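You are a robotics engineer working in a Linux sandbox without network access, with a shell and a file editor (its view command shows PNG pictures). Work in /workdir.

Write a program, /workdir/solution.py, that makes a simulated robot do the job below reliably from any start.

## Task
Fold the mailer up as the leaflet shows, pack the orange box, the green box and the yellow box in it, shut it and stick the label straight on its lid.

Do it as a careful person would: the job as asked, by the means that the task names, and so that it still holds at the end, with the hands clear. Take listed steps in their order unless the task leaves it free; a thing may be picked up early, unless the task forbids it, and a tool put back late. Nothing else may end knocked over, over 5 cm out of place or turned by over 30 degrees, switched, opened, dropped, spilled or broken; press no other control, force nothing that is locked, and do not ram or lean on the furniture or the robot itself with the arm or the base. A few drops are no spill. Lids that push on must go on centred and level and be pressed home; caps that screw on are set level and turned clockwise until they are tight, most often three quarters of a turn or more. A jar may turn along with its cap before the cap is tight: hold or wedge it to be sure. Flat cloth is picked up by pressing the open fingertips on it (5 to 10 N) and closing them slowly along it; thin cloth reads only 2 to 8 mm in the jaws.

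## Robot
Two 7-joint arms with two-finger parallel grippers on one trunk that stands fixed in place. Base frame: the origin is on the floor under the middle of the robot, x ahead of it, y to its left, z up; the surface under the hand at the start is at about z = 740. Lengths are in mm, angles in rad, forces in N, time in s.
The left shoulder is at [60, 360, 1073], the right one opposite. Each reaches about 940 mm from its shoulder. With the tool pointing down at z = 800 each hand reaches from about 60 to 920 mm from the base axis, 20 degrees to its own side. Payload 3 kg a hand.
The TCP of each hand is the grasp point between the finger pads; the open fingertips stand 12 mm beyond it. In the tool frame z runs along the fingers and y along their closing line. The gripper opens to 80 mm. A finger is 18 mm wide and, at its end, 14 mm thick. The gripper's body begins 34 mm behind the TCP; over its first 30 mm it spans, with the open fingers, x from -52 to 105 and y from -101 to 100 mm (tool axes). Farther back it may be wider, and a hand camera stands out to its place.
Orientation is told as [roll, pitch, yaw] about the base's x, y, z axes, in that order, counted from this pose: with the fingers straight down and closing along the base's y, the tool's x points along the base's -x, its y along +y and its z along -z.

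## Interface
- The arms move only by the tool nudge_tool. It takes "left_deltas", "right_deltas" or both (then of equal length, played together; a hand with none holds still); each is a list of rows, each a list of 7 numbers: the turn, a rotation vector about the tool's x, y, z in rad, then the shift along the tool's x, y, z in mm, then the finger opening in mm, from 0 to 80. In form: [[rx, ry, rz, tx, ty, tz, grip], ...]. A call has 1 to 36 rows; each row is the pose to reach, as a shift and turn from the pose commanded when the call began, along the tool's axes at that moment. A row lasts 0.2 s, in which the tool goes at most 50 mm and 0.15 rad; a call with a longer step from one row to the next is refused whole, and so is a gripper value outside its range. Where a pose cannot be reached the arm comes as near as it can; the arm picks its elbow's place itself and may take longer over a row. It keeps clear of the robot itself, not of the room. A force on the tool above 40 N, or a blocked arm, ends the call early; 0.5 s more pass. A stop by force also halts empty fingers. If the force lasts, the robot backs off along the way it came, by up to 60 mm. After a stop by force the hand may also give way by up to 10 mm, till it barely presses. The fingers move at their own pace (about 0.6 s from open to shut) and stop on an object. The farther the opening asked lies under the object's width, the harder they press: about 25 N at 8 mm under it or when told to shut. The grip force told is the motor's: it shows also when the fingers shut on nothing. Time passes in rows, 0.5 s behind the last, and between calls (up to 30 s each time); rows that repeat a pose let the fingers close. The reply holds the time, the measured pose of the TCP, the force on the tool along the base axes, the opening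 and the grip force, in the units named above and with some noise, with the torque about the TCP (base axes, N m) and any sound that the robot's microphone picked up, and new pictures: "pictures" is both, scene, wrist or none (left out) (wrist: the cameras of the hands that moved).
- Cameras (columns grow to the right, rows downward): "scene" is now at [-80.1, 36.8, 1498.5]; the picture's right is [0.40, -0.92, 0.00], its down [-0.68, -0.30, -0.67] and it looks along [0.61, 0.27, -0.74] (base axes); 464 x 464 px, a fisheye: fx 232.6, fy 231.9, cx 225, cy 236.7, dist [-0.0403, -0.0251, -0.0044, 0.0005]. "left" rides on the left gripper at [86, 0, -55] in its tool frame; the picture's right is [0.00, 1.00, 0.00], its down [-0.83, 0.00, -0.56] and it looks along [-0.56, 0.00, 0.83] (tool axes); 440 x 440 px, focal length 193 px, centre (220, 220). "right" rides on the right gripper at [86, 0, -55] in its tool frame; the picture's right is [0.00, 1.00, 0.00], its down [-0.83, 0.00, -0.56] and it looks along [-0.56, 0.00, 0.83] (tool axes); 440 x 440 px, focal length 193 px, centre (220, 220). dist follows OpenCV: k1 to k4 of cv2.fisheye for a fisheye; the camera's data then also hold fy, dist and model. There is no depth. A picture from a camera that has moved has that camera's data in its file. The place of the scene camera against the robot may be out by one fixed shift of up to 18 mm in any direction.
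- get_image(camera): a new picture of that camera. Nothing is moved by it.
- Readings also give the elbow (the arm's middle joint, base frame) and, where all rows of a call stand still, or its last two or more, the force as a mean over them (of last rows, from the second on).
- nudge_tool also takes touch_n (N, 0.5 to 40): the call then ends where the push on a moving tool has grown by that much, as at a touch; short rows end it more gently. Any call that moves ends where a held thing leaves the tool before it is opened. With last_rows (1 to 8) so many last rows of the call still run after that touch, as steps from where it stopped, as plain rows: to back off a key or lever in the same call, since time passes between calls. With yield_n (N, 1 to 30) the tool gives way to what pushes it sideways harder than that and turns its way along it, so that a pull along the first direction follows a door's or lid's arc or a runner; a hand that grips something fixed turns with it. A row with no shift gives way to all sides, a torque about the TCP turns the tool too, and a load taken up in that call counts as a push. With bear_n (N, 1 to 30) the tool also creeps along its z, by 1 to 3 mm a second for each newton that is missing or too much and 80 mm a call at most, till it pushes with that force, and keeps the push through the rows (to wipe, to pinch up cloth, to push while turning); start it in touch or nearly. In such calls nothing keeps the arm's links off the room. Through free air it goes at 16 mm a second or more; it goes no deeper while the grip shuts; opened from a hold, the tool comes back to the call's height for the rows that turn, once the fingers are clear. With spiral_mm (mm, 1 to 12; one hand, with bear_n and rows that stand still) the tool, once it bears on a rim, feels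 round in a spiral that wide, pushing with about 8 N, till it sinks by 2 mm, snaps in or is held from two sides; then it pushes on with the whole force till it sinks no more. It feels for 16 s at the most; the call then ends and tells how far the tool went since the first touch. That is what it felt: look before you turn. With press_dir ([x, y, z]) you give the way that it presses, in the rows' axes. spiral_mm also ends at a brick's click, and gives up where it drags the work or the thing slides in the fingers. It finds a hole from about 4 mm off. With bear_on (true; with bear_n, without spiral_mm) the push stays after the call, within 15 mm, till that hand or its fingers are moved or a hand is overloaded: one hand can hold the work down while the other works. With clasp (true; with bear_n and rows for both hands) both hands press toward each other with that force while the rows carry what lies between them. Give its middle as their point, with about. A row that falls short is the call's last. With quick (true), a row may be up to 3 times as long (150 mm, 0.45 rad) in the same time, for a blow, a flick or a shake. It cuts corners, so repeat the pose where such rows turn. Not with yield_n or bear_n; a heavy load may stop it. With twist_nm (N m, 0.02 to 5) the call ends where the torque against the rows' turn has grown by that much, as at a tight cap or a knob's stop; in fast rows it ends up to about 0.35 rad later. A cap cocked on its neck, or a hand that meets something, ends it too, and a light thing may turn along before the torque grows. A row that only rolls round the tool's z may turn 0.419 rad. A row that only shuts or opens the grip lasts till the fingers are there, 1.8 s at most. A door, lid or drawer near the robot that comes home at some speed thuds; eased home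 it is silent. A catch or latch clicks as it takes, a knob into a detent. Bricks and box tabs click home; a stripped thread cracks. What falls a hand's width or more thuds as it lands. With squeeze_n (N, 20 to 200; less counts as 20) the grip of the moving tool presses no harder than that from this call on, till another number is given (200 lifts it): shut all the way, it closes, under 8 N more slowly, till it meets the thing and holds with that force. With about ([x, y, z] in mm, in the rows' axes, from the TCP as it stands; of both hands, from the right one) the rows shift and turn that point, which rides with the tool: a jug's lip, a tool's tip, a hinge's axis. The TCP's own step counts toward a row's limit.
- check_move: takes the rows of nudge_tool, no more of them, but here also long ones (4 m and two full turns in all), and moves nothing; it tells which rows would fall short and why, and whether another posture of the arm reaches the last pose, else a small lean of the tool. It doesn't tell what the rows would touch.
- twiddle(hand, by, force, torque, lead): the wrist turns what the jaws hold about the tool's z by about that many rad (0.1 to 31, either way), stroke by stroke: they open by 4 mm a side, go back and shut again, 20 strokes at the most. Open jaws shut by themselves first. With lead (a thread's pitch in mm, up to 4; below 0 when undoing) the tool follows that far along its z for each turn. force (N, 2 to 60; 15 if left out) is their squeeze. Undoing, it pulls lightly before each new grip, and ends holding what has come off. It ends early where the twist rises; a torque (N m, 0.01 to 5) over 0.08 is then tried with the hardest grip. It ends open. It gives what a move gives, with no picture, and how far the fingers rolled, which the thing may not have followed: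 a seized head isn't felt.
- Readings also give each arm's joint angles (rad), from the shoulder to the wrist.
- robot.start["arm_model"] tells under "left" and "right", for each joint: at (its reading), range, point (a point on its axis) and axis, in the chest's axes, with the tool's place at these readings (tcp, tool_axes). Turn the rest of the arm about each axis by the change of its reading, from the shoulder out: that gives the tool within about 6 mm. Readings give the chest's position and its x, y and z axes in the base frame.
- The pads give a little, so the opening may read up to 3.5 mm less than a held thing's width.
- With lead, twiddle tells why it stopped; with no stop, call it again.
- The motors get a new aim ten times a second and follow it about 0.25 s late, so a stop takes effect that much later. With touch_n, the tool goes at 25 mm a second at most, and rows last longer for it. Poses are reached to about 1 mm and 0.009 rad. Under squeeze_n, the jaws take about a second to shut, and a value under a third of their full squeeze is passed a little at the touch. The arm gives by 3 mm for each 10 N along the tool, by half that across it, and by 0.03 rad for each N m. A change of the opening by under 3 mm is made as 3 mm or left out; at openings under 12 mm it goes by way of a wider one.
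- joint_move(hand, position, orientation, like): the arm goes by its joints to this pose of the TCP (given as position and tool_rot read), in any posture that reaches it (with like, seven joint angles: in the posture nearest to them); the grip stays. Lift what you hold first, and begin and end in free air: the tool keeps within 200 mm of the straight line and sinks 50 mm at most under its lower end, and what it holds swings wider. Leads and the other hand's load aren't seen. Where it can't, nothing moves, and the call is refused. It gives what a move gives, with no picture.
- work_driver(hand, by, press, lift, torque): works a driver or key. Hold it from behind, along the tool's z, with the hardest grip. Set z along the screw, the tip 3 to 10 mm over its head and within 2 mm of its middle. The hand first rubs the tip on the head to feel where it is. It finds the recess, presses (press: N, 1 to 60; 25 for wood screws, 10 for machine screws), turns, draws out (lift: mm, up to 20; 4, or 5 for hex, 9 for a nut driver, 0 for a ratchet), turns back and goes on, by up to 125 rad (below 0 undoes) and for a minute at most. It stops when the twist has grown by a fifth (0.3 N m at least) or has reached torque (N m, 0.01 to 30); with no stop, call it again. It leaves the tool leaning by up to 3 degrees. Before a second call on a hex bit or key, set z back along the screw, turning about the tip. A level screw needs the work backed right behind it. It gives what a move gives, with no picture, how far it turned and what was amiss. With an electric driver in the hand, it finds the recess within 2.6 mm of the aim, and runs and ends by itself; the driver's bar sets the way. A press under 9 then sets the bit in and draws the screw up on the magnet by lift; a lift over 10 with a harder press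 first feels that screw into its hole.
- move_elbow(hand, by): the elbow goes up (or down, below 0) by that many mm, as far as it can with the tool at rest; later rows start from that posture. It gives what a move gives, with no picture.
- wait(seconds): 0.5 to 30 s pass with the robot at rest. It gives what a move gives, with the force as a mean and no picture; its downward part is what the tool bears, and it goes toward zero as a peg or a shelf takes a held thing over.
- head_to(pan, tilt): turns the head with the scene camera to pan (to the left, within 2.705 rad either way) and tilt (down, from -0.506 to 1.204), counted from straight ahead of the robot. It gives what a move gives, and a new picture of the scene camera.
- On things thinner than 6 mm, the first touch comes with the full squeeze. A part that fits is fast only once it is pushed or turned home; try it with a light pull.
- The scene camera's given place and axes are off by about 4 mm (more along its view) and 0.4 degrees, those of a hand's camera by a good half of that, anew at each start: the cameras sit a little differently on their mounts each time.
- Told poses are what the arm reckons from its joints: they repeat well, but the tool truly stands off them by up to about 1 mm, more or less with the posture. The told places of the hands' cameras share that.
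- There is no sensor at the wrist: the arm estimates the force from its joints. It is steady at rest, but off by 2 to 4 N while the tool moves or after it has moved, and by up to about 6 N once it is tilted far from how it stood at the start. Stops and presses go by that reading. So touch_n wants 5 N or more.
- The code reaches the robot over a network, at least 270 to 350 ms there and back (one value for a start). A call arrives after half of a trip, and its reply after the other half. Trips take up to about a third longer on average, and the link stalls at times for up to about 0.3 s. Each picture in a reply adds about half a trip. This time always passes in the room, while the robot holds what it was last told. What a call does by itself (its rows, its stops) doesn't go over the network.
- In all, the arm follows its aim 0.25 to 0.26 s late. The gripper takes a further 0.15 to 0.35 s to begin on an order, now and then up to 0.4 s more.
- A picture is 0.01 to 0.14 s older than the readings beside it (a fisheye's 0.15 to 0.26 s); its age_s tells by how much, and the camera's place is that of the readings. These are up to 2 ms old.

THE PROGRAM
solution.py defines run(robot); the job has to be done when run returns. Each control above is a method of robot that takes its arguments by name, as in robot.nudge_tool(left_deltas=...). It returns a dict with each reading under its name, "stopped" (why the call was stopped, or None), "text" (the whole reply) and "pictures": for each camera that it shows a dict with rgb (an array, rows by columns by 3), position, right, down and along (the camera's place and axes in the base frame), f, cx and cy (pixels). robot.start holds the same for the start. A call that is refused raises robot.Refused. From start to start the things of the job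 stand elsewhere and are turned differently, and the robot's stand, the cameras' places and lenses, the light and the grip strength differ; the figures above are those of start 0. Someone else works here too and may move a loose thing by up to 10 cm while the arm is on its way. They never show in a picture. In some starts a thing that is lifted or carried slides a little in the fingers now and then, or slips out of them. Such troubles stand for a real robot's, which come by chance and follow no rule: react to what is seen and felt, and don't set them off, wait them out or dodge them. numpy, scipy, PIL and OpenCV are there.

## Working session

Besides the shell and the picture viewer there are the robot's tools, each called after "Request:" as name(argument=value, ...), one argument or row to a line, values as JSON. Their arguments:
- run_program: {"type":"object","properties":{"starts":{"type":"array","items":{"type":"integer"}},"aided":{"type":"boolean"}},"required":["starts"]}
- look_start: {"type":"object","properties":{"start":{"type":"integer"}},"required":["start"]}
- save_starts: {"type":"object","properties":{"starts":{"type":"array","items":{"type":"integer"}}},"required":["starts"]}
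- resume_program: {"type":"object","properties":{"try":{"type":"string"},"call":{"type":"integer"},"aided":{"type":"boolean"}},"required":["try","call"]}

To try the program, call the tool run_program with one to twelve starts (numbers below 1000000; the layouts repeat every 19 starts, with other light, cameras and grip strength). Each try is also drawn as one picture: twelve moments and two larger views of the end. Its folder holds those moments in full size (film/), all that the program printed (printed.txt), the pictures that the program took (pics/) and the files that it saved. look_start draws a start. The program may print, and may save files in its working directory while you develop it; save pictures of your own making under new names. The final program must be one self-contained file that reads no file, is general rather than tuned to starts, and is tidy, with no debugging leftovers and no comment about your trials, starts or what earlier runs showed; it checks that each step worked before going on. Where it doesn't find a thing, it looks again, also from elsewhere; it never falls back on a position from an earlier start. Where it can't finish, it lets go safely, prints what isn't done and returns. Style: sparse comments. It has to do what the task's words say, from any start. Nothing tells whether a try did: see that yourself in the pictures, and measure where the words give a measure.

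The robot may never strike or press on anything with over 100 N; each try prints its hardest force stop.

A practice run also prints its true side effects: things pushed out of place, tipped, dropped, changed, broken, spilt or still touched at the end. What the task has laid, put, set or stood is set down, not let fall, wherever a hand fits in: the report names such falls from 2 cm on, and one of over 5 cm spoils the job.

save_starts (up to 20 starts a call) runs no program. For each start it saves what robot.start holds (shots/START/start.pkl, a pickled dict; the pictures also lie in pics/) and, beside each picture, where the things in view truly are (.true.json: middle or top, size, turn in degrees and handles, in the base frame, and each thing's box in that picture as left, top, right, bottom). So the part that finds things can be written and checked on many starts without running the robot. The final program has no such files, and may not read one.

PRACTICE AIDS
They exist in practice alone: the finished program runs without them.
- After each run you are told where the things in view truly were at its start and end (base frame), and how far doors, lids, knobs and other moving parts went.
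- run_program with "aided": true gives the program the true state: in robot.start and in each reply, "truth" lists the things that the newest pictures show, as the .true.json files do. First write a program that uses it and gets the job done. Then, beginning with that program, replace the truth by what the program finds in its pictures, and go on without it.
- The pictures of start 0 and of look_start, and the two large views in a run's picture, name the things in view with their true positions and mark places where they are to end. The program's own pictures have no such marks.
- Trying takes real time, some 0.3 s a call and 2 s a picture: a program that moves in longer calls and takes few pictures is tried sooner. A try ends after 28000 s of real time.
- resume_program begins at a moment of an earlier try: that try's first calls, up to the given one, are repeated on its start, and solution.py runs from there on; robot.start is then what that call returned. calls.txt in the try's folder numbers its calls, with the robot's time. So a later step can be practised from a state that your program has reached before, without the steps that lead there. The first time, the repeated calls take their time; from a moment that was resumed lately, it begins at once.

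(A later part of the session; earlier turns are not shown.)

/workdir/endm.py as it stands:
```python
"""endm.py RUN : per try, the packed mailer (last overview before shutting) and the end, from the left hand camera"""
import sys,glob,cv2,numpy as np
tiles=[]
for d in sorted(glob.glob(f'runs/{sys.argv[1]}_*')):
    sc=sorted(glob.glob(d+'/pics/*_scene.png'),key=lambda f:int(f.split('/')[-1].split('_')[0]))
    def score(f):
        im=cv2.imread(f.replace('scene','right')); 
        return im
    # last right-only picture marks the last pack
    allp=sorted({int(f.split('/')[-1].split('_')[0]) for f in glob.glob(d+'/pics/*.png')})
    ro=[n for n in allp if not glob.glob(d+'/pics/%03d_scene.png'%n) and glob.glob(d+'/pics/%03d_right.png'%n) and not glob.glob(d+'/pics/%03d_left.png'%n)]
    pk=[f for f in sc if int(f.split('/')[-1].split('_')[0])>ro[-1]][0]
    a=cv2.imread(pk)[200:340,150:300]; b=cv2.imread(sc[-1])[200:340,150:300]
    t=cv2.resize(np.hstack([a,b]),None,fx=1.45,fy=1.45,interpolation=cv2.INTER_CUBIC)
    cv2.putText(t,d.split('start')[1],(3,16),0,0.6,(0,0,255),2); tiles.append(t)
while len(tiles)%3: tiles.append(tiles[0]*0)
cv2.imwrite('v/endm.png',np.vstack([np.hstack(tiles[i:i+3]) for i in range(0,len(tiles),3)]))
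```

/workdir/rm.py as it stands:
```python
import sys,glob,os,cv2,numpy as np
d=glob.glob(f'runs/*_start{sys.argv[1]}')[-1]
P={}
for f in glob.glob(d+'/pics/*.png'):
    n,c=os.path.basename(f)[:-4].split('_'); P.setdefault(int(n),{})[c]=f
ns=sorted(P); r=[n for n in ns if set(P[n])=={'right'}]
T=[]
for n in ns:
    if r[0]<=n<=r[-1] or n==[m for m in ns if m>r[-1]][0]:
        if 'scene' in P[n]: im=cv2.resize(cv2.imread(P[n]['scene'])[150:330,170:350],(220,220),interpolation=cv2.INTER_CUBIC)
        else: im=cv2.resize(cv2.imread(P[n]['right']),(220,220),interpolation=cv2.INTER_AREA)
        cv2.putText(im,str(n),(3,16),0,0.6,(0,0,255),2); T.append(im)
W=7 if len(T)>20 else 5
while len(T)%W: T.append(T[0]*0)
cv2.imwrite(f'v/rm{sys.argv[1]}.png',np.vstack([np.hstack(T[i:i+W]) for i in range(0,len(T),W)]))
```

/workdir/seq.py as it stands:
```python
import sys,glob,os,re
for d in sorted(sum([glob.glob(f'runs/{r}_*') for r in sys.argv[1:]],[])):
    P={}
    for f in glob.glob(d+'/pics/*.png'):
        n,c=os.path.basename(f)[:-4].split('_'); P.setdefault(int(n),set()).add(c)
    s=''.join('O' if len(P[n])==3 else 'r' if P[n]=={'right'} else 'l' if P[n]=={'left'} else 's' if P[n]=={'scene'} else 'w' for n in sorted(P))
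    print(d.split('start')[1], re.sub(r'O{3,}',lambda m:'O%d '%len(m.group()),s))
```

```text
truly, at the start (base frame, mm): mailer middle [518.0, 72.0, 741.0], turned -101.0 degrees; orange box middle [513.0, -297.0, 756.0], turned -102.0 degrees; mailer inside top [522.0, 71.0, 743.0], turned -101.0 degrees; green box middle [594.0, -318.0, 756.0], turned -109.0 degrees; yellow box middle [676.0, -340.0, 756.0], turned -103.0 degrees; label middle [610.0, 390.0, 815.0], turned -115.0 degrees; mailer left back ear middle [637.0, 173.0, 741.0], turned to 0.0 degrees (shut 90.0, open 0.0); mailer left outer wall middle [545.0, 204.0, 741.0], turned to 0.0 degrees (shut 90.0, open 0.0); mailer back wall middle [614.0, 52.0, 741.0], turned to -0.0 degrees (shut 90.0, open 0.0); mailer left wall top middle [553.0, 243.0, 741.0], turned to 0.0 degrees (shut 90.0, open 0.0); mailer left front ear middle [448.0, 211.0, 741.0], turned to -0.0 degrees (shut 90.0, open 0.0); mailer left inner wall middle [561.0, 282.0, 741.0], turned to 0.0 degrees (shut 90.0, open 0.0); service kit board middle [595.0, -319.0, 744.0], turned -105.0 degrees; mailer right inner wall middle [476.0, -138.0, 741.0], turned to 0.0 degrees (shut 90.0, open 0.0); mailer front wall middle [422.0, 91.0, 741.0], turned to 0.0 degrees (shut 90.0, open 0.0); mailer left lid wing middle [731.0, 145.0, 741.0], turned to 0.0 degrees (shut 90.0, open 0.0)
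truly, at the end (base frame, mm): label middle [443.0, 17.0, 814.0], turned -90.0 degrees; mailer left wall top middle [441.0, 126.0, 814.0], turned to 92.4 degrees (shut 90.0, open 0.0); mailer left lid wing middle [443.0, 118.0, 785.0], turned to 89.7 degrees (shut 90.0, open 0.0); mailer left outer wall middle [441.0, 130.0, 778.0], turned to 89.6 degrees (shut 90.0, open 0.0); mailer lid middle [443.0, 31.0, 812.0], turned to 91.5 degrees (shut 90.0, open 0.0); mailer back wall middle [504.0, 32.0, 778.0], turned to 90.7 degrees (shut 90.0, open 0.0); service kit board middle [595.0, -319.0, 744.0], turned -105.0 degrees; mailer front wall middle [381.0, 30.0, 778.0], turned to 89.6 degrees (shut 90.0, open 0.0); label feeder middle [634.0, 379.0, 777.0], turned -115.0 degrees; mailer right wall top middle [444.0, -64.0, 815.0], turned to 85.5 degrees (shut 90.0, open 0.0); mailer right outer wall middle [444.0, -67.0, 778.0], turned to 89.6 degrees (shut 90.0, open 0.0); mailer right inner wall middle [444.0, -60.0, 779.0], turned to 93.9 degrees (shut 90.0, open 0.0)
truly, parts that move: mailer left back ear turns from 90 (shut) to 0 (open) degrees: 0 at the start, -19.2 to 150.1 on the way, 89.6 at the end; mailer left outer wall turns from 90 (shut) to 0 (open) degrees: 0 at the start, -0.4 to 90.4 on the way, 89.6 at the end; mailer back wall turns from 90 (shut) to 0 (open) degrees: -0 at the start, -0 to 144.5 on the way, 90.7 at the end; mailer left wall top turns from 90 (shut) to 0 (open) degrees: 0 at the start, -0.9 to 94.9 on the way, 92.4 at the end; mailer left front ear turns from 90 (shut) to 0 (open) degrees: -0 at the start, -49.8 to 149.1 on the way, 89.6 at the end; mailer left inner wall turns from 90 (shut) to 0 (open) degrees: 0 at the start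, 0 to 132.7 on the way, 87 at the end; mailer right inner wall turns from 90 (shut) to 0 (open) degrees: 0 at the start, 0 to 131.8 on the way, 93.9 at the end; mailer front wall turns from 90 (shut) to 0 (open) degrees: 0 at the start, 0 to 152.6 on the way, 89.6 at the end
The mailer is folded, packed, shut and labelled.

start 176: the program ran to its end; ended at 1109 s after 314 calls; force stops 1, the hardest at 40 N; side effects: none; picture: runs/138_start176/film.png
truly, at the start (base frame, mm): mailer middle [454.0, 56.0, 741.0], turned -129.0 degrees; orange box middle [655.0, -366.0, 756.0], turned 61.0 degrees; mailer inside top [458.0, 54.0, 743.0], turned -129.0 degrees; green box middle [584.0, -322.0, 756.0], turned 54.0 degrees; yellow box middle [512.0, -278.0, 756.0], turned 60.0 degrees; label middle [552.0, 417.0, 815.0], turned -109.0 degrees; service kit board middle [583.0, -322.0, 744.0], turned 58.0 degrees; mailer left back ear middle [607.0, 90.0, 741.0], turned to 0.0 degrees (shut 90.0, open 0.0); mailer right lid wing middle [533.0, -155.0, 741.0], turned to 0.0 degrees (shut 90.0, open 0.0); mailer left inner wall middle [589.0, 222.0, 741.0], turned to 0.0 degrees (shut 90.0, open 0.0); mailer left wall top middle [565.0, 192.0, 741.0], turned to 0.0 degrees (shut 90.0, open 0.0); mailer left lid wing middle [678.0, 22.0, 741.0], turned to 0.0 degrees (shut 90.0, open 0.0); mailer left outer wall middle [540.0, 161.0, 741.0], turned to 0.0 degrees (shut 90.0, open 0.0); mailer tuck flap middle [677.0, -125.0, 741.0], turned to -0.0 degrees (shut 90.0, open 0.0); mailer back wall middle [531.0, -6.0, 741.0], turned to -0.0 degrees (shut 90.0, open 0.0); mailer lid middle [605.0, -67.0, 741.0], turned to -0.0 degrees (shut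 90.0, open 0.0)
truly, at the end (base frame, mm): mailer middle [480.0, 104.0, 741.0], turned -90.0 degrees; label middle [481.0, 89.0, 814.0], turned -90.0 degrees; label feeder middle [577.0, 409.0, 777.0], turned -109.0 degrees; service kit board middle [583.0, -322.0, 744.0], turned 58.0 degrees; mailer left wall top middle [480.0, 199.0, 815.0], turned to 83.8 degrees (shut 90.0, open 0.0); mailer right wall top middle [480.0, 8.0, 814.0], turned to 92.9 degrees (shut 90.0, open 0.0); mailer left outer wall middle [480.0, 202.0, 778.0], turned to 89.7 degrees (shut 90.0, open 0.0); mailer right outer wall middle [480.0, 5.0, 778.0], turned to 89.6 degrees (shut 90.0, open 0.0); mailer left lid wing middle [481.0, 191.0, 785.0], turned to 89.9 degrees (shut 90.0, open 0.0); mailer left inner wall middle [480.0, 195.0, 779.0], turned to 95.6 degrees (shut 90.0, open 0.0); mailer right inner wall middle [480.0, 12.0, 778.0], turned to 86.6 degrees (shut 90.0, open 0.0); mailer lid middle [480.0, 104.0, 812.0], turned to 91.5 degrees (shut 90.0, open 0.0); mailer back wall middle [541.0, 104.0, 778.0], turned to 90.7 degrees (shut 90.0, open 0.0); mailer front wall middle [418.0, 103.0, 778.0], turned to 89.4 degrees (shut 90.0, open 0.0)
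truly, parts that move: mailer left back ear turns from 90 (shut) to 0 (open) degrees: 0 at the start, -17.3 to 148.8 on the way, 89.6 at the end; mailer right lid wing turns from 90 (shut) to 0 (open) degrees: 0 at the start, -2.8 to 153.9 on the way, 89.6 at the end; mailer left inner wall turns from 90 (shut) to 0 (open) degrees: 0 at the start, 0 to 133.9 on the way, 95.6 at the end; mailer left wall top turns from 90 (shut) to 0 (open) degrees: 0 at the start, -1.4 to 86.6 on the way, 83.8 at the end; mailer left lid wing turns from 90 (shut) to 0 (open) degrees: 0 at the start, -1.5 to 154.6 on the way, 89.9 at the end; mailer left outer wall turns from 90 (shut) to 0 (open) degrees: 0 at the start, -0.9 to 90.4 on the way, 89.7 at the end; mailer tuck flap turns from 90 (shut) to 0 (open) degrees: -0 at the start, -1.2 to 116.6 on the way, 88.4 at the end; mailer back wall turns from 90 (shut) to 0 (open) degrees: -0 at the start, -0 to 143.8 on the way, 90.7 at the end
The mailer is folded, packed, shut and labelled.

start 177: the program ran to its end; ended at 1031 s after 294 calls; force stops 1, the hardest at 40 N; side effects: none; picture: runs/138_start177/film.png
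truly, at the start (base frame, mm): mailer middle [523.0, 58.0, 741.0], turned -118.0 degrees; orange box middle [451.0, -262.0, 756.0], turned -98.0 degrees; mailer inside top [527.0, 57.0, 743.0], turned -118.0 degrees; green box middle [533.0, -278.0, 756.0], turned -105.0 degrees; yellow box middle [616.0, -293.0, 756.0], turned -99.0 degrees; label middle [588.0, 479.0, 815.0], turned -79.0 degrees; mailer left wall top middle [604.0, 213.0, 741.0], turned to 0.0 degrees (shut 90.0, open 0.0); mailer left outer wall middle [586.0, 178.0, 741.0], turned to 0.0 degrees (shut 90.0, open 0.0); mailer left front ear middle [494.0, 212.0, 741.0], turned to -0.0 degrees (shut 90.0, open 0.0); mailer left inner wall middle [622.0, 248.0, 741.0], turned to 0.0 degrees (shut 90.0, open 0.0); mailer left back ear middle [666.0, 122.0, 741.0], turned to 0.0 degrees (shut 90.0, open 0.0); mailer front wall middle [437.0, 104.0, 741.0], turned to 0.0 degrees (shut 90.0, open 0.0); mailer back wall middle [610.0, 13.0, 741.0], turned to -0.0 degrees (shut 90.0, open 0.0); service kit board middle [534.0, -278.0, 744.0], turned -101.0 degrees; label feeder middle [613.0, 484.0, 777.0], turned -79.0 degrees; mailer left lid wing middle [749.0, 70.0, 741.0], turned to 0.0 degrees (shut 90.0, open 0.0)
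truly, at the end (base frame, mm): label middle [445.0, 91.0, 814.0], turned -90.0 degrees; service kit board middle [534.0, -278.0, 744.0], turned -101.0 degrees; label feeder middle [613.0, 484.0, 777.0], turned -79.0 degrees; mailer left wall top middle [442.0, 200.0, 815.0], turned to 82.7 degrees (shut 90.0, open 0.0); mailer right wall top middle [441.0, 10.0, 814.0], turned to 90.4 degrees (shut 90.0, open 0.0); mailer left outer wall middle [442.0, 203.0, 778.0], turned to 89.7 degrees (shut 90.0, open 0.0); mailer right outer wall middle [441.0, 6.0, 778.0], turned to 89.6 degrees (shut 90.0, open 0.0); mailer left lid wing middle [444.0, 192.0, 785.0], turned to 90.0 degrees (shut 90.0, open 0.0); mailer left inner wall middle [442.0, 196.0, 779.0], turned to 96.7 degrees (shut 90.0, open 0.0); mailer right inner wall middle [441.0, 13.0, 778.0], turned to 89.1 degrees (shut 90.0, open 0.0); mailer lid middle [442.0, 105.0, 812.0], turned to 91.5 degrees (shut 90.0, open 0.0); mailer front wall middle [380.0, 105.0, 778.0], turned to 89.4 degrees (shut 90.0, open 0.0)
truly, parts that move: mailer left wall top turns from 90 (shut) to 0 (open) degrees: 0 at the start, -0.9 to 85.9 on the way, 82.7 at the end; mailer left outer wall turns from 90 (shut) to 0 (open) degrees: 0 at the start, -1.2 to 90.4 on the way, 89.7 at the end; mailer left front ear turns from 90 (shut) to 0 (open) degrees: -0 at the start, -45.3 to 150.9 on the way, 89.6 at the end; mailer left inner wall turns from 90 (shut) to 0 (open) degrees: 0 at the start, 0 to 133.4 on the way, 96.7 at the end; mailer left back ear turns from 90 (shut) to 0 (open) degrees: 0 at the start, -14.3 to 144.1 on the way, 89.6 at the end; mailer front wall turns from 90 (shut) to 0 (open) degrees: 0 at the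 start, 0 to 151.3 on the way, 89.4 at the end; mailer back wall turns from 90 (shut) to 0 (open) degrees: -0 at the start, -0 to 142.9 on the way, 90.7 at the end; mailer left lid wing turns from 90 (shut) to 0 (open) degrees: 0 at the start, -1.5 to 154.6 on the way, 90 at the end
The mailer is folded, packed, shut and labelled.

start 178: the program ran to its end; ended at 1070 s after 304 calls; force stops 1, the hardest at 40 N; side effects: none; picture: runs/138_start178/film.png
truly, at the start (base frame, mm): mailer middle [571.0, -94.0, 741.0], turned -115.0 degrees; orange box middle [587.0, -420.0, 756.0], turned -79.0 degrees; mailer inside top [574.0, -95.0, 743.0], turned -115.0 degrees; green box middle [670.0, -408.0, 756.0], turned -86.0 degrees; yellow box middle [753.0, -396.0, 756.0], turned -80.0 degrees; label middle [662.0, 281.0, 815.0], turned -86.0 degrees; mailer left wall top middle [646.0, 64.0, 741.0], turned to 0.0 degrees (shut 90.0, open 0.0); mailer left outer wall middle [629.0, 28.0, 741.0], turned to 0.0 degrees (shut 90.0, open 0.0); mailer left back ear middle [711.0, -25.0, 741.0], turned to 0.0 degrees (shut 90.0, open 0.0); mailer left inner wall middle [663.0, 100.0, 741.0], turned to 0.0 degrees (shut 90.0, open 0.0); mailer left front ear middle [536.0, 59.0, 741.0], turned to -0.0 degrees (shut 90.0, open 0.0); mailer left lid wing middle [795.0, -74.0, 741.0], turned to 0.0 degrees (shut 90.0, open 0.0); mailer right inner wall middle [478.0, -287.0, 741.0], turned to 0.0 degrees (shut 90.0, open 0.0); mailer back wall middle [659.0, -136.0, 741.0], turned to -0.0 degrees (shut 90.0, open 0.0); mailer right wall top middle [495.0, -252.0, 741.0], turned to 0.0 degrees (shut 90.0, open 0.0); service kit board middle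 [671.0, -408.0, 744.0], turned -82.0 degrees
truly, at the end (base frame, mm): label middle [488.0, -85.0, 814.0], turned -89.0 degrees; mailer left wall top middle [490.0, 27.0, 815.0], turned to 76.8 degrees (shut 90.0, open 0.0); mailer left outer wall middle [490.0, 30.0, 778.0], turned to 89.8 degrees (shut 90.0, open 0.0); mailer left inner wall middle [490.0, 23.0, 780.0], turned to 102.5 degrees (shut 90.0, open 0.0); mailer lid middle [491.0, -68.0, 812.0], turned to 91.5 degrees (shut 90.0, open 0.0); mailer back wall middle [552.0, -68.0, 778.0], turned to 90.7 degrees (shut 90.0, open 0.0); mailer front wall middle [429.0, -69.0, 778.0], turned to 89.4 degrees (shut 90.0, open 0.0); service kit board middle [671.0, -408.0, 744.0], turned -82.0 degrees; label feeder middle [688.0, 283.0, 777.0], turned -86.0 degrees; mailer right wall top middle [491.0, -164.0, 814.0], turned to 94.2 degrees (shut 90.0, open 0.0); mailer right outer wall middle [491.0, -167.0, 778.0], turned to 89.7 degrees (shut 90.0, open 0.0); mailer right inner wall middle [491.0, -160.0, 778.0], turned to 85.2 degrees (shut 90.0, open 0.0)
truly, parts that move: mailer left wall top turns from 90 (shut) to 0 (open) degrees: 0 at the start, -1 to 81 on the way, 76.8 at the end; mailer left outer wall turns from 90 (shut) to 0 (open) degrees: 0 at the start, -0.1 to 90.4 on the way, 89.8 at the end; mailer left back ear turns from 90 (shut) to 0 (open) degrees: 0 at the start, -17 to 147 on the way, 90 at the end; mailer left inner wall turns from 90 (shut) to 0 (open) degrees: 0 at the start, 0 to 134.3 on the way, 102.5 at the end; mailer left front ear turns from 90 (shut) to 0 (open) degrees: -0 at the start, -38.6 to 147.6 on the way, 89.6 at the end; mailer left lid wing turns from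 90 (shut) to 0 (open) degrees: 0 at the start, -0.7 to 155.2 on the way, 90.3 at the end; mailer right inner wall turns from 90 (shut) to 0 (open) degrees: 0 at the start, 0 to 100 on the way, 85.2 at the end; mailer back wall turns from 90 (shut) to 0 (open) degrees: -0 at the start, -0 to 143.6 on the way, 90.7 at the end
The mailer is folded, packed, shut and labelled.

start 179: the program ran to its end; ended at 1121 s after 321 calls; force stops 0; side effects: none; picture: runs/138_start179/film.png
truly, at the start (base frame, mm): mailer middle [518.0, -83.0, 741.0], turned -77.0 degrees; orange box middle [575.0, -469.0, 756.0], turned -56.0 degrees; mailer inside top [521.0, -82.0, 743.0], turned -77.0 degrees; green box middle [647.0, -427.0, 756.0], turned -63.0 degrees; yellow box middle [719.0, -384.0, 756.0], turned -57.0 degrees; label middle [648.0, 320.0, 815.0], turned -73.0 degrees; service kit board middle [648.0, -426.0, 744.0], turned -59.0 degrees; mailer right inner wall middle [564.0, -292.0, 741.0], turned to 0.0 degrees (shut 90.0, open 0.0); mailer left wall top middle [480.0, 87.0, 741.0], turned to 0.0 degrees (shut 90.0, open 0.0); mailer left outer wall middle [488.0, 49.0, 741.0], turned to 0.0 degrees (shut 90.0, open 0.0); mailer left inner wall middle [471.0, 126.0, 741.0], turned to 0.0 degrees (shut 90.0, open 0.0); mailer left back ear middle [585.0, 57.0, 741.0], turned to 0.0 degrees (shut 90.0, open 0.0); mailer right wall top middle [556.0, -254.0, 741.0], turned to 0.0 degrees (shut 90.0, open 0.0); mailer right front ear middle [450.0, -224.0, 741.0], turned to -0.0 degrees (shut 90.0, open 0.0); mailer left front ear middle [397.0, 15.0, 741.0], turned to -0.0 degrees (shut 90.0, open 0.0); mailer right outer wall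 middle [547.0, -215.0, 741.0], turned to 0.0 degrees (shut 90.0, open 0.0)
truly, at the end (base frame, mm): mailer middle [494.0, -65.0, 741.0], turned -89.0 degrees; label middle [490.0, -80.0, 814.0], turned -89.0 degrees; mailer left wall top middle [492.0, 30.0, 814.0], turned to 91.1 degrees (shut 90.0, open 0.0); mailer left lid wing middle [493.0, 22.0, 785.0], turned to 90.3 degrees (shut 90.0, open 0.0); mailer left outer wall middle [491.0, 34.0, 778.0], turned to 89.6 degrees (shut 90.0, open 0.0); mailer lid middle [494.0, -65.0, 812.0], turned to 91.5 degrees (shut 90.0, open 0.0); mailer back wall middle [555.0, -64.0, 778.0], turned to 90.7 degrees (shut 90.0, open 0.0); service kit board middle [648.0, -426.0, 744.0], turned -59.0 degrees; mailer front wall middle [432.0, -66.0, 778.0], turned to 89.5 degrees (shut 90.0, open 0.0); label feeder middle [672.0, 328.0, 777.0], turned -73.0 degrees; mailer right wall top middle [496.0, -160.0, 814.0], turned to 93.8 degrees (shut 90.0, open 0.0); mailer right outer wall middle [496.0, -163.0, 778.0], turned to 89.6 degrees (shut 90.0, open 0.0); mailer right inner wall middle [495.0, -156.0, 778.0], turned to 85.7 degrees (shut 90.0, open 0.0)
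truly, parts that move: mailer right inner wall turns from 90 (shut) to 0 (open) degrees: 0 at the start, 0 to 105.2 on the way, 85.7 at the end; mailer left wall top turns from 90 (shut) to 0 (open) degrees: 0 at the start, -1.3 to 94.2 on the way, 91.1 at the end; mailer left outer wall turns from 90 (shut) to 0 (open) degrees: 0 at the start, -0.2 to 90.5 on the way, 89.6 at the end; mailer left inner wall turns from 90 (shut) to 0 (open) degrees: 0 at the start, 0 to 133.6 on the way, 88.3 at the end; mailer left back ear turns from 90 (shut) to 0 (open) degrees: 0 at the start, -18.7 to 148.1 on the way, 89.6 at the end; mailer right wall top turns from 90 (shut) to 0 (open) degrees: 0 at the start, -0.9 to 98.1 on the way, 93.8 at the end; mailer right front ear turns from 90 (shut) to 0 (open) degrees: -0 at the start, -42.5 to 145.1 on the way, 89.6 at the end; mailer left front ear turns from 90 (shut) to 0 (open) degrees: -0 at the start, -42.5 to 149.7 on the way, 89.6 at the end
The mailer is folded, packed, shut and labelled.

start 180: the program ran to its end; ended at 1094 s after 321 calls; force stops 1, the hardest at 40 N; side effects: none; picture: runs/138_start180/film.png
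truly, at the start (base frame, mm): mailer middle [379.0, -63.0, 741.0], turned -89.0 degrees; orange box middle [602.0, -343.0, 756.0], turned 115.0 degrees; mailer inside top [383.0, -63.0, 743.0], turned -89.0 degrees; green box middle [524.0, -374.0, 756.0], turned 108.0 degrees; yellow box middle [446.0, -405.0, 756.0], turned 114.0 degrees; label middle [501.0, 381.0, 815.0], turned -83.0 degrees; service kit board middle [523.0, -375.0, 744.0], turned 112.0 degrees; mailer left outer wall middle [376.0, 72.0, 741.0], turned to 0.0 degrees (shut 90.0, open 0.0); mailer left back ear middle [473.0, 62.0, 741.0], turned to 0.0 degrees (shut 90.0, open 0.0); mailer right inner wall middle [383.0, -277.0, 741.0], turned to 0.0 degrees (shut 90.0, open 0.0); mailer left wall top middle [376.0, 112.0, 741.0], turned to 0.0 degrees (shut 90.0, open 0.0); mailer right lid wing middle [576.0, -173.0, 741.0], turned to 0.0 degrees (shut 90.0, open 0.0); mailer right back ear middle [478.0, -183.0, 741.0], turned to 0.0 degrees (shut 90.0, open 0.0); mailer back wall middle [477.0, -61.0, 741.0], turned to -0.0 degrees (shut 90.0, open 0.0); mailer left inner wall middle [375.0, 151.0, 741.0], turned to 0.0 degrees (shut 90.0, open 0.0); mailer left front ear middle [280.0, 58.0, 741.0], turned to -0.0 degrees (shut 90.0, open 0.0)
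truly, at the end (base frame, mm): label middle [431.0, -48.0, 814.0], turned -89.0 degrees; mailer left wall top middle [428.0, 61.0, 815.0], turned to 77.9 degrees (shut 90.0, open 0.0); mailer left lid wing middle [430.0, 54.0, 785.0], turned to 89.2 degrees (shut 90.0, open 0.0); mailer left outer wall middle [428.0, 65.0, 778.0], turned to 89.7 degrees (shut 90.0, open 0.0); mailer left inner wall middle [428.0, 57.0, 780.0], turned to 101.4 degrees (shut 90.0, open 0.0); mailer lid middle [431.0, -34.0, 812.0], turned to 91.5 degrees (shut 90.0, open 0.0); service kit board middle [523.0, -375.0, 744.0], turned 112.0 degrees; mailer back wall middle [491.0, -32.0, 778.0], turned to 90.7 degrees (shut 90.0, open 0.0); mailer front wall middle [369.0, -36.0, 778.0], turned to 89.4 degrees (shut 90.0, open 0.0); label feeder middle [527.0, 384.0, 777.0], turned -83.0 degrees; mailer right wall top middle [433.0, -129.0, 814.0], turned to 93.8 degrees (shut 90.0, open 0.0); mailer right outer wall middle [433.0, -132.0, 778.0], turned to 89.6 degrees (shut 90.0, open 0.0); mailer right lid wing middle [435.0, -121.0, 785.0], turned to 90.1 degrees (shut 90.0, open 0.0); mailer right inner wall middle [433.0, -125.0, 778.0], turned to 85.6 degrees (shut 90.0, open 0.0)
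truly, parts that move: mailer left outer wall turns from 90 (shut) to 0 (open) degrees: 0 at the start, -1.1 to 90.4 on the way, 89.7 at the end; mailer left back ear turns from 90 (shut) to 0 (open) degrees: 0 at the start, -20.1 to 145.9 on the way, 89.6 at the end; mailer right inner wall turns from 90 (shut) to 0 (open) degrees: 0 at the start, 0 to 131.4 on the way, 85.6 at the end; mailer left wall top turns from 90 (shut) to 0 (open) degrees: 0 at the start, -0.8 to 82.5 on the way, 77.9 at the end; mailer right lid wing turns from 90 (shut) to 0 (open) degrees: 0 at the start, -2.8 to 156 on the way, 90.1 at the end; mailer right back ear turns from 90 (shut) to 0 (open) degrees: 0 at the start, -20.1 to 149.5 on the way, 89.6 at the end; mailer back wall turns from 90 (shut) to 0 (open) degrees: -0 at the start, -0 to 144.8 on the way, 90.7 at the end; mailer left inner wall turns from 90 (shut) to 0 (open) degrees: 0 at the start, 0 to 127.3 on the way, 101.4 at the end
The mailer is folded, packed, shut and labelled.

start 181: the program ran to its end; ended at 1034 s after 287 calls; force stops 0; side effects: none; picture: runs/138_start181/film.png
truly, at the start (base frame, mm): mailer middle [550.0, 70.0, 741.0], turned -55.0 degrees; orange box middle [550.0, -244.0, 756.0], turned -86.0 degrees; mailer inside top [553.0, 73.0, 743.0], turned -55.0 degrees; green box middle [634.0, -243.0, 756.0], turned -93.0 degrees; yellow box middle [718.0, -242.0, 756.0], turned -87.0 degrees; label middle [663.0, 475.0, 815.0], turned -93.0 degrees; mailer left lid wing middle [642.0, 276.0, 741.0], turned to 0.0 degrees (shut 90.0, open 0.0); mailer left back ear middle [557.0, 226.0, 741.0], turned to 0.0 degrees (shut 90.0, open 0.0); mailer left wall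 top middle [448.0, 213.0, 741.0], turned to 0.0 degrees (shut 90.0, open 0.0); mailer left outer wall middle [471.0, 180.0, 741.0], turned to 0.0 degrees (shut 90.0, open 0.0); label feeder middle [689.0, 474.0, 777.0], turned -93.0 degrees; mailer left inner wall middle [425.0, 245.0, 741.0], turned to 0.0 degrees (shut 90.0, open 0.0); mailer lid middle [708.0, 183.0, 741.0], turned to -0.0 degrees (shut 90.0, open 0.0); mailer back wall middle [629.0, 127.0, 741.0], turned to -0.0 degrees (shut 90.0, open 0.0); mailer tuck flap middle [783.0, 237.0, 741.0], turned to -0.0 degrees (shut 90.0, open 0.0); mailer left front ear middle [400.0, 114.0, 741.0], turned to -0.0 degrees (shut 90.0, open 0.0)
truly, at the end (base frame, mm): label middle [493.0, 92.0, 814.0], turned -91.0 degrees; mailer right wall top middle [497.0, 11.0, 815.0], turned to 79.9 degrees (shut 90.0, open 0.0); mailer right outer wall middle [497.0, 8.0, 778.0], turned to 89.7 degrees (shut 90.0, open 0.0); mailer right inner wall middle [497.0, 15.0, 780.0], turned to 99.4 degrees (shut 90.0, open 0.0); mailer lid middle [496.0, 106.0, 812.0], turned to 91.5 degrees (shut 90.0, open 0.0); label feeder middle [689.0, 474.0, 777.0], turned -93.0 degrees; mailer back wall middle [557.0, 107.0, 778.0], turned to 90.7 degrees (shut 90.0, open 0.0); mailer front wall middle [434.0, 106.0, 778.0], turned to 89.4 degrees (shut 90.0, open 0.0); service kit board middle [635.0, -243.0, 744.0], turned -89.0 degrees; mailer left wall top middle [494.0, 202.0, 815.0], turned to 88.6 degrees (shut 90.0, open 0.0); mailer left outer wall middle [494.0, 205.0, 778.0], turned to 89.6 degrees (shut 90.0, open 0.0); mailer left lid wing middle [496.0, 194.0, 785.0], turned to 89.5 degrees (shut 90.0, open 0.0);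 mailer left inner wall middle [494.0, 198.0, 779.0], turned to 90.8 degrees (shut 90.0, open 0.0)
truly, parts that move: mailer left lid wing turns from 90 (shut) to 0 (open) degrees: 0 at the start, -1.4 to 157.8 on the way, 89.5 at the end; mailer left back ear turns from 90 (shut) to 0 (open) degrees: 0 at the start, -19 to 149.4 on the way, 89.6 at the end; mailer left wall top turns from 90 (shut) to 0 (open) degrees: 0 at the start, -1 to 90.9 on the way, 88.6 at the end; mailer left outer wall turns from 90 (shut) to 0 (open) degrees: 0 at the start, -0.7 to 90.4 on the way, 89.6 at the end; mailer left inner wall turns from 90 (shut) to 0 (open) degrees: 0 at the start, 0 to 133.9 on the way, 90.8 at the end; mailer lid turns from 90 (shut) to 0 (open) degrees: -0 at the start, -2.2 to 91.5 on the way, 91.5 at the end; mailer back wall turns from 90 (shut) to 0 (open) degrees: -0 at the start, -0 to 144.3 on the way, 90.7 at the end; mailer tuck flap turns from 90 (shut) to 0 (open) degrees: -0 at the start, -1.2 to 117.4 on the way, 88.5 at the end
The mailer is folded, packed, shut and labelled.

start 182: the program ran to its end; ended at 1118 s after 313 calls; force stops 0; side effects: none; picture: runs/138_start182/film.png
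truly, at the start (base frame, mm): mailer middle [569.0, -42.0, 741.0], turned -61.0 degrees; orange box middle [620.0, -495.0, 756.0], turned 28.0 degrees; mailer inside top [572.0, -40.0, 743.0], turned -61.0 degrees; green box middle [584.0, -419.0, 756.0], turned 21.0 degrees; yellow box middle [548.0, -343.0, 756.0], turned 27.0 degrees; label middle [651.0, 325.0, 815.0], turned -71.0 degrees; mailer left back ear middle [593.0, 112.0, 741.0], turned to 0.0 degrees (shut 90.0, open 0.0); mailer left lid wing middle [682.0, 153.0, 741.0], turned to 0.0 degrees (shut 90.0, open 0.0); service kit board middle [584.0, -418.0, 744.0], turned 25.0 degrees; mailer back wall middle [654.0, 6.0, 741.0], turned to -0.0 degrees (shut 90.0, open 0.0); mailer lid middle [738.0, 53.0, 741.0], turned to 0.0 degrees (shut 90.0, open 0.0); label feeder middle [676.0, 333.0, 777.0], turned -71.0 degrees; mailer left outer wall middle [502.0, 75.0, 741.0], turned to 0.0 degrees (shut 90.0, open 0.0); mailer left wall top middle [483.0, 110.0, 741.0], turned to 0.0 degrees (shut 90.0, open 0.0); mailer left inner wall middle [464.0, 144.0, 741.0], turned to 0.0 degrees (shut 90.0, open 0.0); mailer tuck flap middle [819.0, 99.0, 741.0], turned to -0.0 degrees (shut 90.0, open 0.0)
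truly, at the end (base frame, mm): label middle [484.0, -13.0, 814.0], turned -90.0 degrees; service kit board middle [573.0, -422.0, 744.0], turned 30.0 degrees; label feeder middle [676.0, 333.0, 777.0], turned -71.0 degrees; mailer left wall top middle [484.0, 96.0, 815.0], turned to 89.6 degrees (shut 90.0, open 0.0); mailer right wall top middle [487.0, -95.0, 814.0], turned to 94.2 degrees (shut 90.0, open 0.0); mailer left outer wall middle [484.0, 99.0, 778.0], turned to 89.6 degrees (shut 90.0, open 0.0); mailer right outer wall middle [488.0, -98.0, 778.0], turned to 89.7 degrees (shut 90.0, open 0.0); mailer left lid wing middle [486.0, 88.0, 785.0], turned to 89.4 degrees (shut 90.0, open 0.0); mailer left inner wall middle [484.0, 92.0, 779.0], turned to 89.8 degrees (shut 90.0, open 0.0); mailer right inner wall middle [487.0, -91.0, 778.0], turned to 85.2 degrees (shut 90.0, open 0.0); mailer lid middle [486.0, 0.0, 812.0], turned to 91.5 degrees (shut 90.0, open 0.0); mailer back wall middle [547.0, 1.0, 778.0], turned to 90.7 degrees (shut 90.0, open 0.0); mailer front wall middle [424.0, -1.0, 778.0], turned to 89.6 degrees (shut 90.0, open 0.0)
truly, parts that move: mailer left back ear turns from 90 (shut) to 0 (open) degrees: 0 at the start, -17.8 to 149.5 on the way, 89.5 at the end; mailer left lid wing turns from 90 (shut) to 0 (open) degrees: 0 at the start, -1.5 to 153.9 on the way, 89.4 at the end; mailer back wall turns from 90 (shut) to 0 (open) degrees: -0 at the start, -0 to 144 on the way, 90.7 at the end; mailer lid turns from 90 (shut) to 0 (open) degrees: 0 at the start, -2.8 to 91.5 on the way, 91.5 at the end; mailer left outer wall turns from 90 (shut) to 0 (open) degrees: 0 at the start, -0.5 to 90.4 on the way, 89.6 at the end;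 mailer left wall top turns from 90 (shut) to 0 (open) degrees: 0 at the start, -0.9 to 94.9 on the way, 89.6 at the end; mailer left inner wall turns from 90 (shut) to 0 (open) degrees: 0 at the start, 0 to 134 on the way, 89.8 at the end; mailer tuck flap turns from 90 (shut) to 0 (open) degrees: -0 at the start, -1.3 to 114.2 on the way, 88.1 at the end
The mailer is folded, packed, shut and labelled.

start 183: the program ran to its end; ended at 1097 s after 316 calls; force stops 0; side effects: none; picture: runs/138_start183/film.png
truly, at the start (base frame, mm): mailer middle [383.0, -130.0, 741.0], turned -106.0 degrees; orange box middle [579.0, -443.0, 756.0], turned 115.0 degrees; mailer inside top [387.0, -131.0, 743.0], turned -106.0 degrees; green box middle [501.0, -474.0, 756.0], turned 108.0 degrees; yellow box middle [423.0, -505.0, 756.0], turned 114.0 degrees; label middle [508.0, 277.0, 815.0], turned -85.0 degrees; service kit board middle [500.0, -475.0, 744.0], turned 112.0 degrees; mailer left outer wall middle [421.0, 0.0, 741.0], turned to 0.0 degrees (shut 90.0, open 0.0); mailer left wall top middle [432.0, 38.0, 741.0], turned to 0.0 degrees (shut 90.0, open 0.0); mailer left front ear middle [325.0, 15.0, 741.0], turned to -0.0 degrees (shut 90.0, open 0.0); mailer left back ear middle [510.0, -39.0, 741.0], turned to 0.0 degrees (shut 90.0, open 0.0); mailer right inner wall middle [323.0, -335.0, 741.0], turned to 0.0 degrees (shut 90.0, open 0.0); mailer left inner wall middle [444.0, 76.0, 741.0], turned to 0.0 degrees (shut 90.0, open 0.0); mailer front wall middle [289.0, -102.0, 741.0], turned to 0.0 degrees (shut 90.0, open 0.0); mailer back wall middle [477.0, -157.0, 741.0], turned to -0.0 degrees (shut 90.0, open 0.0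); mailer right wall top middle [334.0, -297.0, 741.0], turned to 0.0 degrees (shut 90.0, open 0.0)
truly, at the end (base frame, mm): label middle [433.0, -136.0, 814.0], turned -87.0 degrees; mailer left wall top middle [428.0, -26.0, 815.0], turned to 83.3 degrees (shut 90.0, open 0.0); mailer left lid wing middle [430.0, -35.0, 785.0], turned to 90.2 degrees (shut 90.0, open 0.0); mailer left outer wall middle [428.0, -23.0, 778.0], turned to 89.7 degrees (shut 90.0, open 0.0); mailer left inner wall middle [428.0, -30.0, 779.0], turned to 96.1 degrees (shut 90.0, open 0.0); service kit board middle [500.0, -475.0, 744.0], turned 112.0 degrees; mailer lid middle [433.0, -121.0, 812.0], turned to 91.5 degrees (shut 90.0, open 0.0); mailer back wall middle [494.0, -119.0, 778.0], turned to 90.7 degrees (shut 90.0, open 0.0); label feeder middle [534.0, 280.0, 777.0], turned -85.0 degrees; mailer front wall middle [371.0, -124.0, 778.0], turned to 89.4 degrees (shut 90.0, open 0.0); mailer right wall top middle [437.0, -216.0, 815.0], turned to 80.8 degrees (shut 90.0, open 0.0); mailer right outer wall middle [437.0, -220.0, 778.0], turned to 89.7 degrees (shut 90.0, open 0.0); mailer right inner wall middle [437.0, -213.0, 780.0], turned to 98.5 degrees (shut 90.0, open 0.0)
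truly, parts that move: mailer left outer wall turns from 90 (shut) to 0 (open) degrees: 0 at the start, -1.2 to 90.4 on the way, 89.7 at the end; mailer left wall top turns from 90 (shut) to 0 (open) degrees: 0 at the start, -0.9 to 86.6 on the way, 83.3 at the end; mailer left front ear turns from 90 (shut) to 0 (open) degrees: -0 at the start, -51.8 to 149 on the way, 89.6 at the end; mailer left back ear turns from 90 (shut) to 0 (open) degrees: 0 at the start, -18.9 to 143.7 on the way, 89.6 at the end; mailer right inner wall turns from 90 (shut) to 0 (open) degrees: 0 at the start, -0.1 to 133.5 on the way, 98.5 at the end; mailer left inner wall turns from 90 (shut) to 0 (open) degrees: 0 at the start, 0 to 133.3 on the way, 96.1 at the end; mailer front wall turns from 90 (shut) to 0 (open) degrees: 0 at the start, 0 to 153.1 on the way, 89.4 at the end; mailer back wall turns from 90 (shut) to 0 (open) degrees: -0 at the start, -0 to 144.3 on the way, 90.7 at the end
The mailer is folded, packed, shut and labelled.
```

```bash
cd /workdir && python3 endm.py 138 && python3 seq.py 138 && cmp solution.py runs/138_start183/solution.py && echo same && grep -n -E "open\(|pickle|truth|DBG|import " solution.py
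```

```text
172 OsO16 rrrrOrrrrOrrrrO5 llO
173 OsO19 rrrrOrrrrOrrrrO5 llO
174 OsO19 rrrrOrrrrOrrrrO5 llO
175 OsO17 rrrrOrrrrOrrrrOrrrrrO5 llO
176 OsO19 rrrrOrrrrOrrrrO5 llO
177 OsO16 rrrrOrrrrOrrrrO5 llO
178 OsO17 rrrOrrrrOrrrrOrrrrO5 llO
179 OsO16 rrrrOrrrOrrrrOrrrrrOrrrrO6 llO
180 OsO19 rrrrOrrrrOrrrrO5 llO
181 OsO16 rrrrOrrrrOrrrrO5 llO
182 OsO18 rrrrOrrrrOrrrrO6 llO
183 OsO20 rrrrOrrrrOrrrrrrO5 llO
same
7:import cv2
8:import numpy as np
9:from scipy.spatial.transform import Rotation
```

View /workdir/v/endm.png

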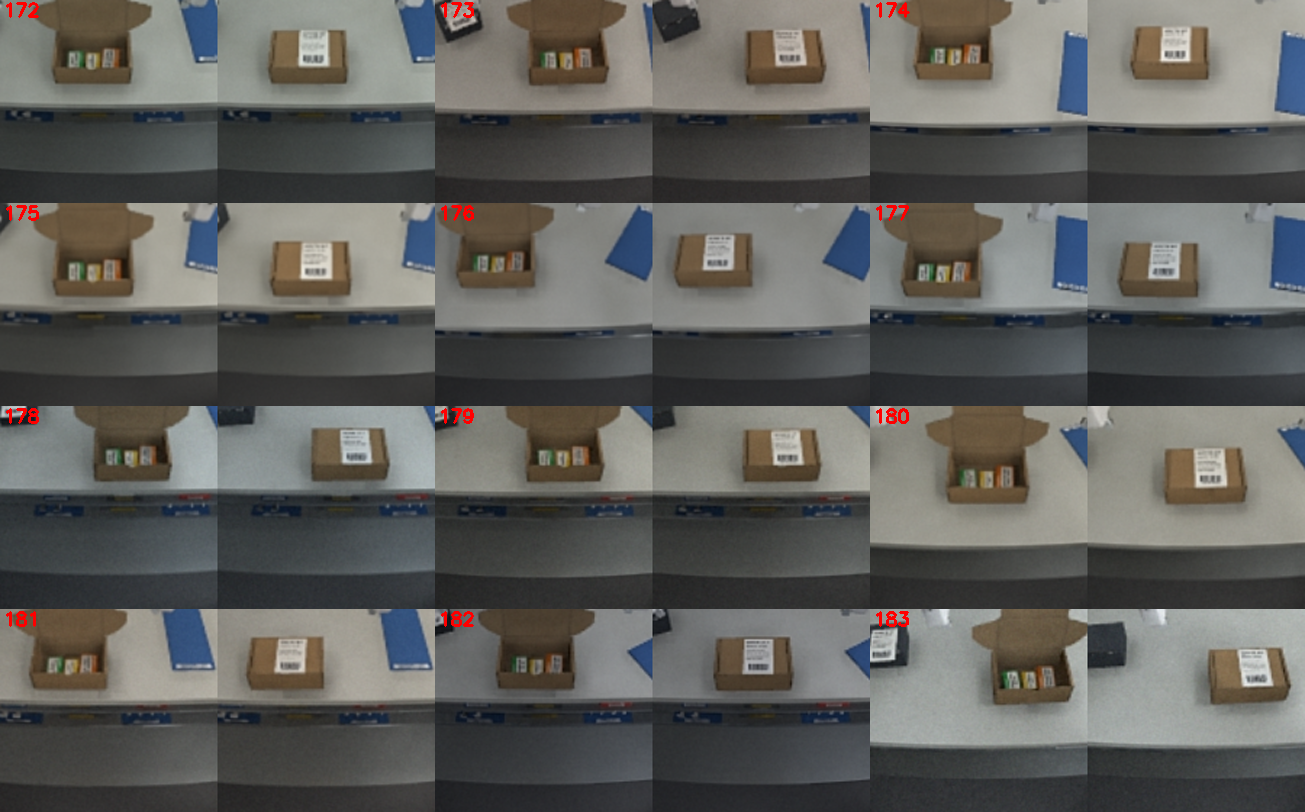

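```bash
cd /workdir && for s in 175 178 179; do python3 rm.py $s; done; python3 - <<'E'
import cv2,numpy as np
a=cv2.imread('v/rm175.png'); b=cv2.imread('v/rm178.png'); c=cv2.imread('v/rm179.png')
def tiles(im): return [im[y:y+220,x:x+220] for y in range(0,im.shape[0],220) for x in range(0,im.shape[1],220) if im[y:y+220,x:x+220].any()]
rows=[]
for name,im in (('175',a),('178',b),('179',c)):
    T=[cv2.resize(t,(120,120),interpolation=cv2.INTER_AREA) for t in tiles(im)]
    while len(T)%13: T.append(T[0]*0)
    rows+=[np.hstack(T[i:i+13]) for i in range(0,len(T),13)]
    rows.append(np.full((6,120*13,3),255,np.uint8))
cv2.imwrite('v/rm3.png',np.vstack(rows))
E
```

```text
(no output)
```

View /workdir/v/rm3.png

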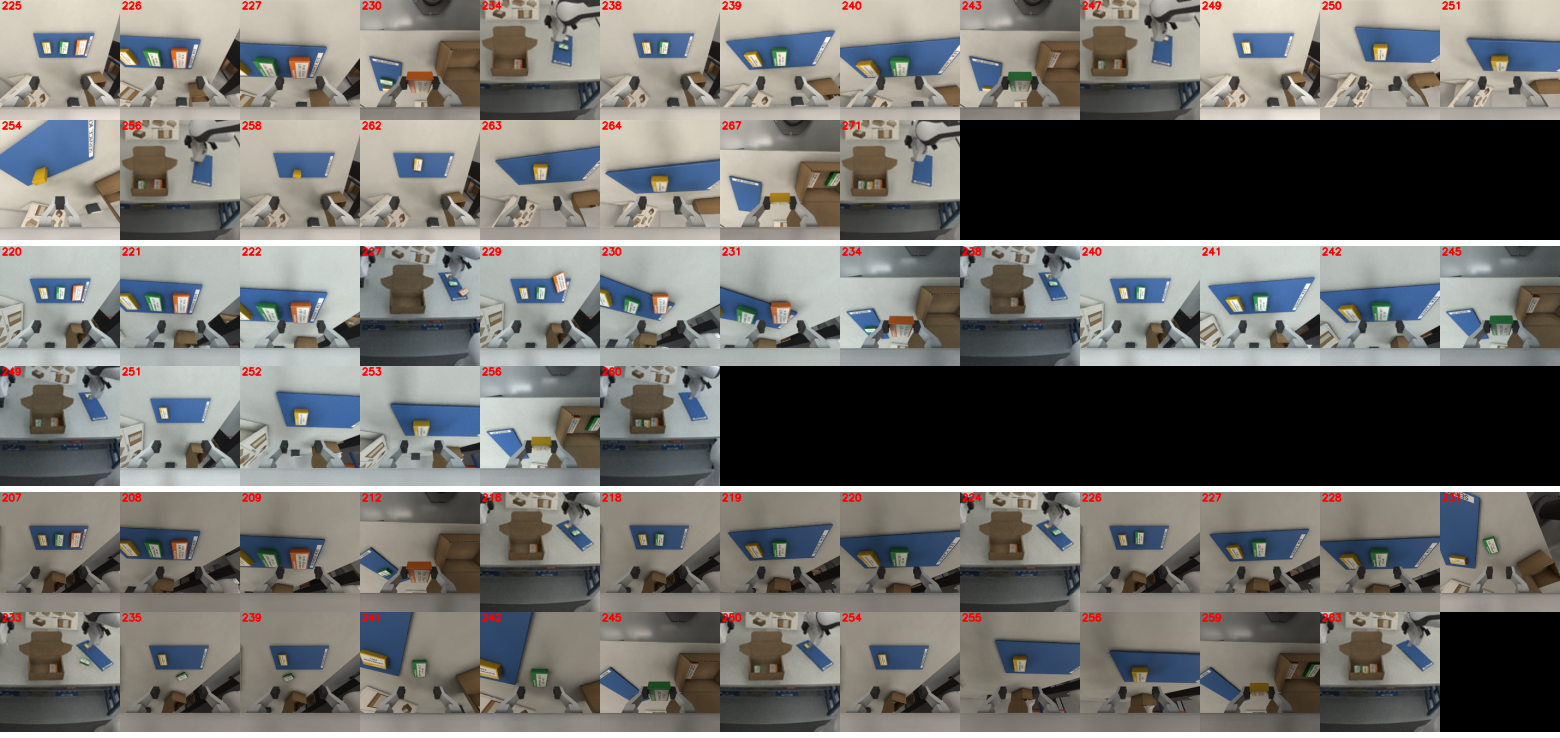

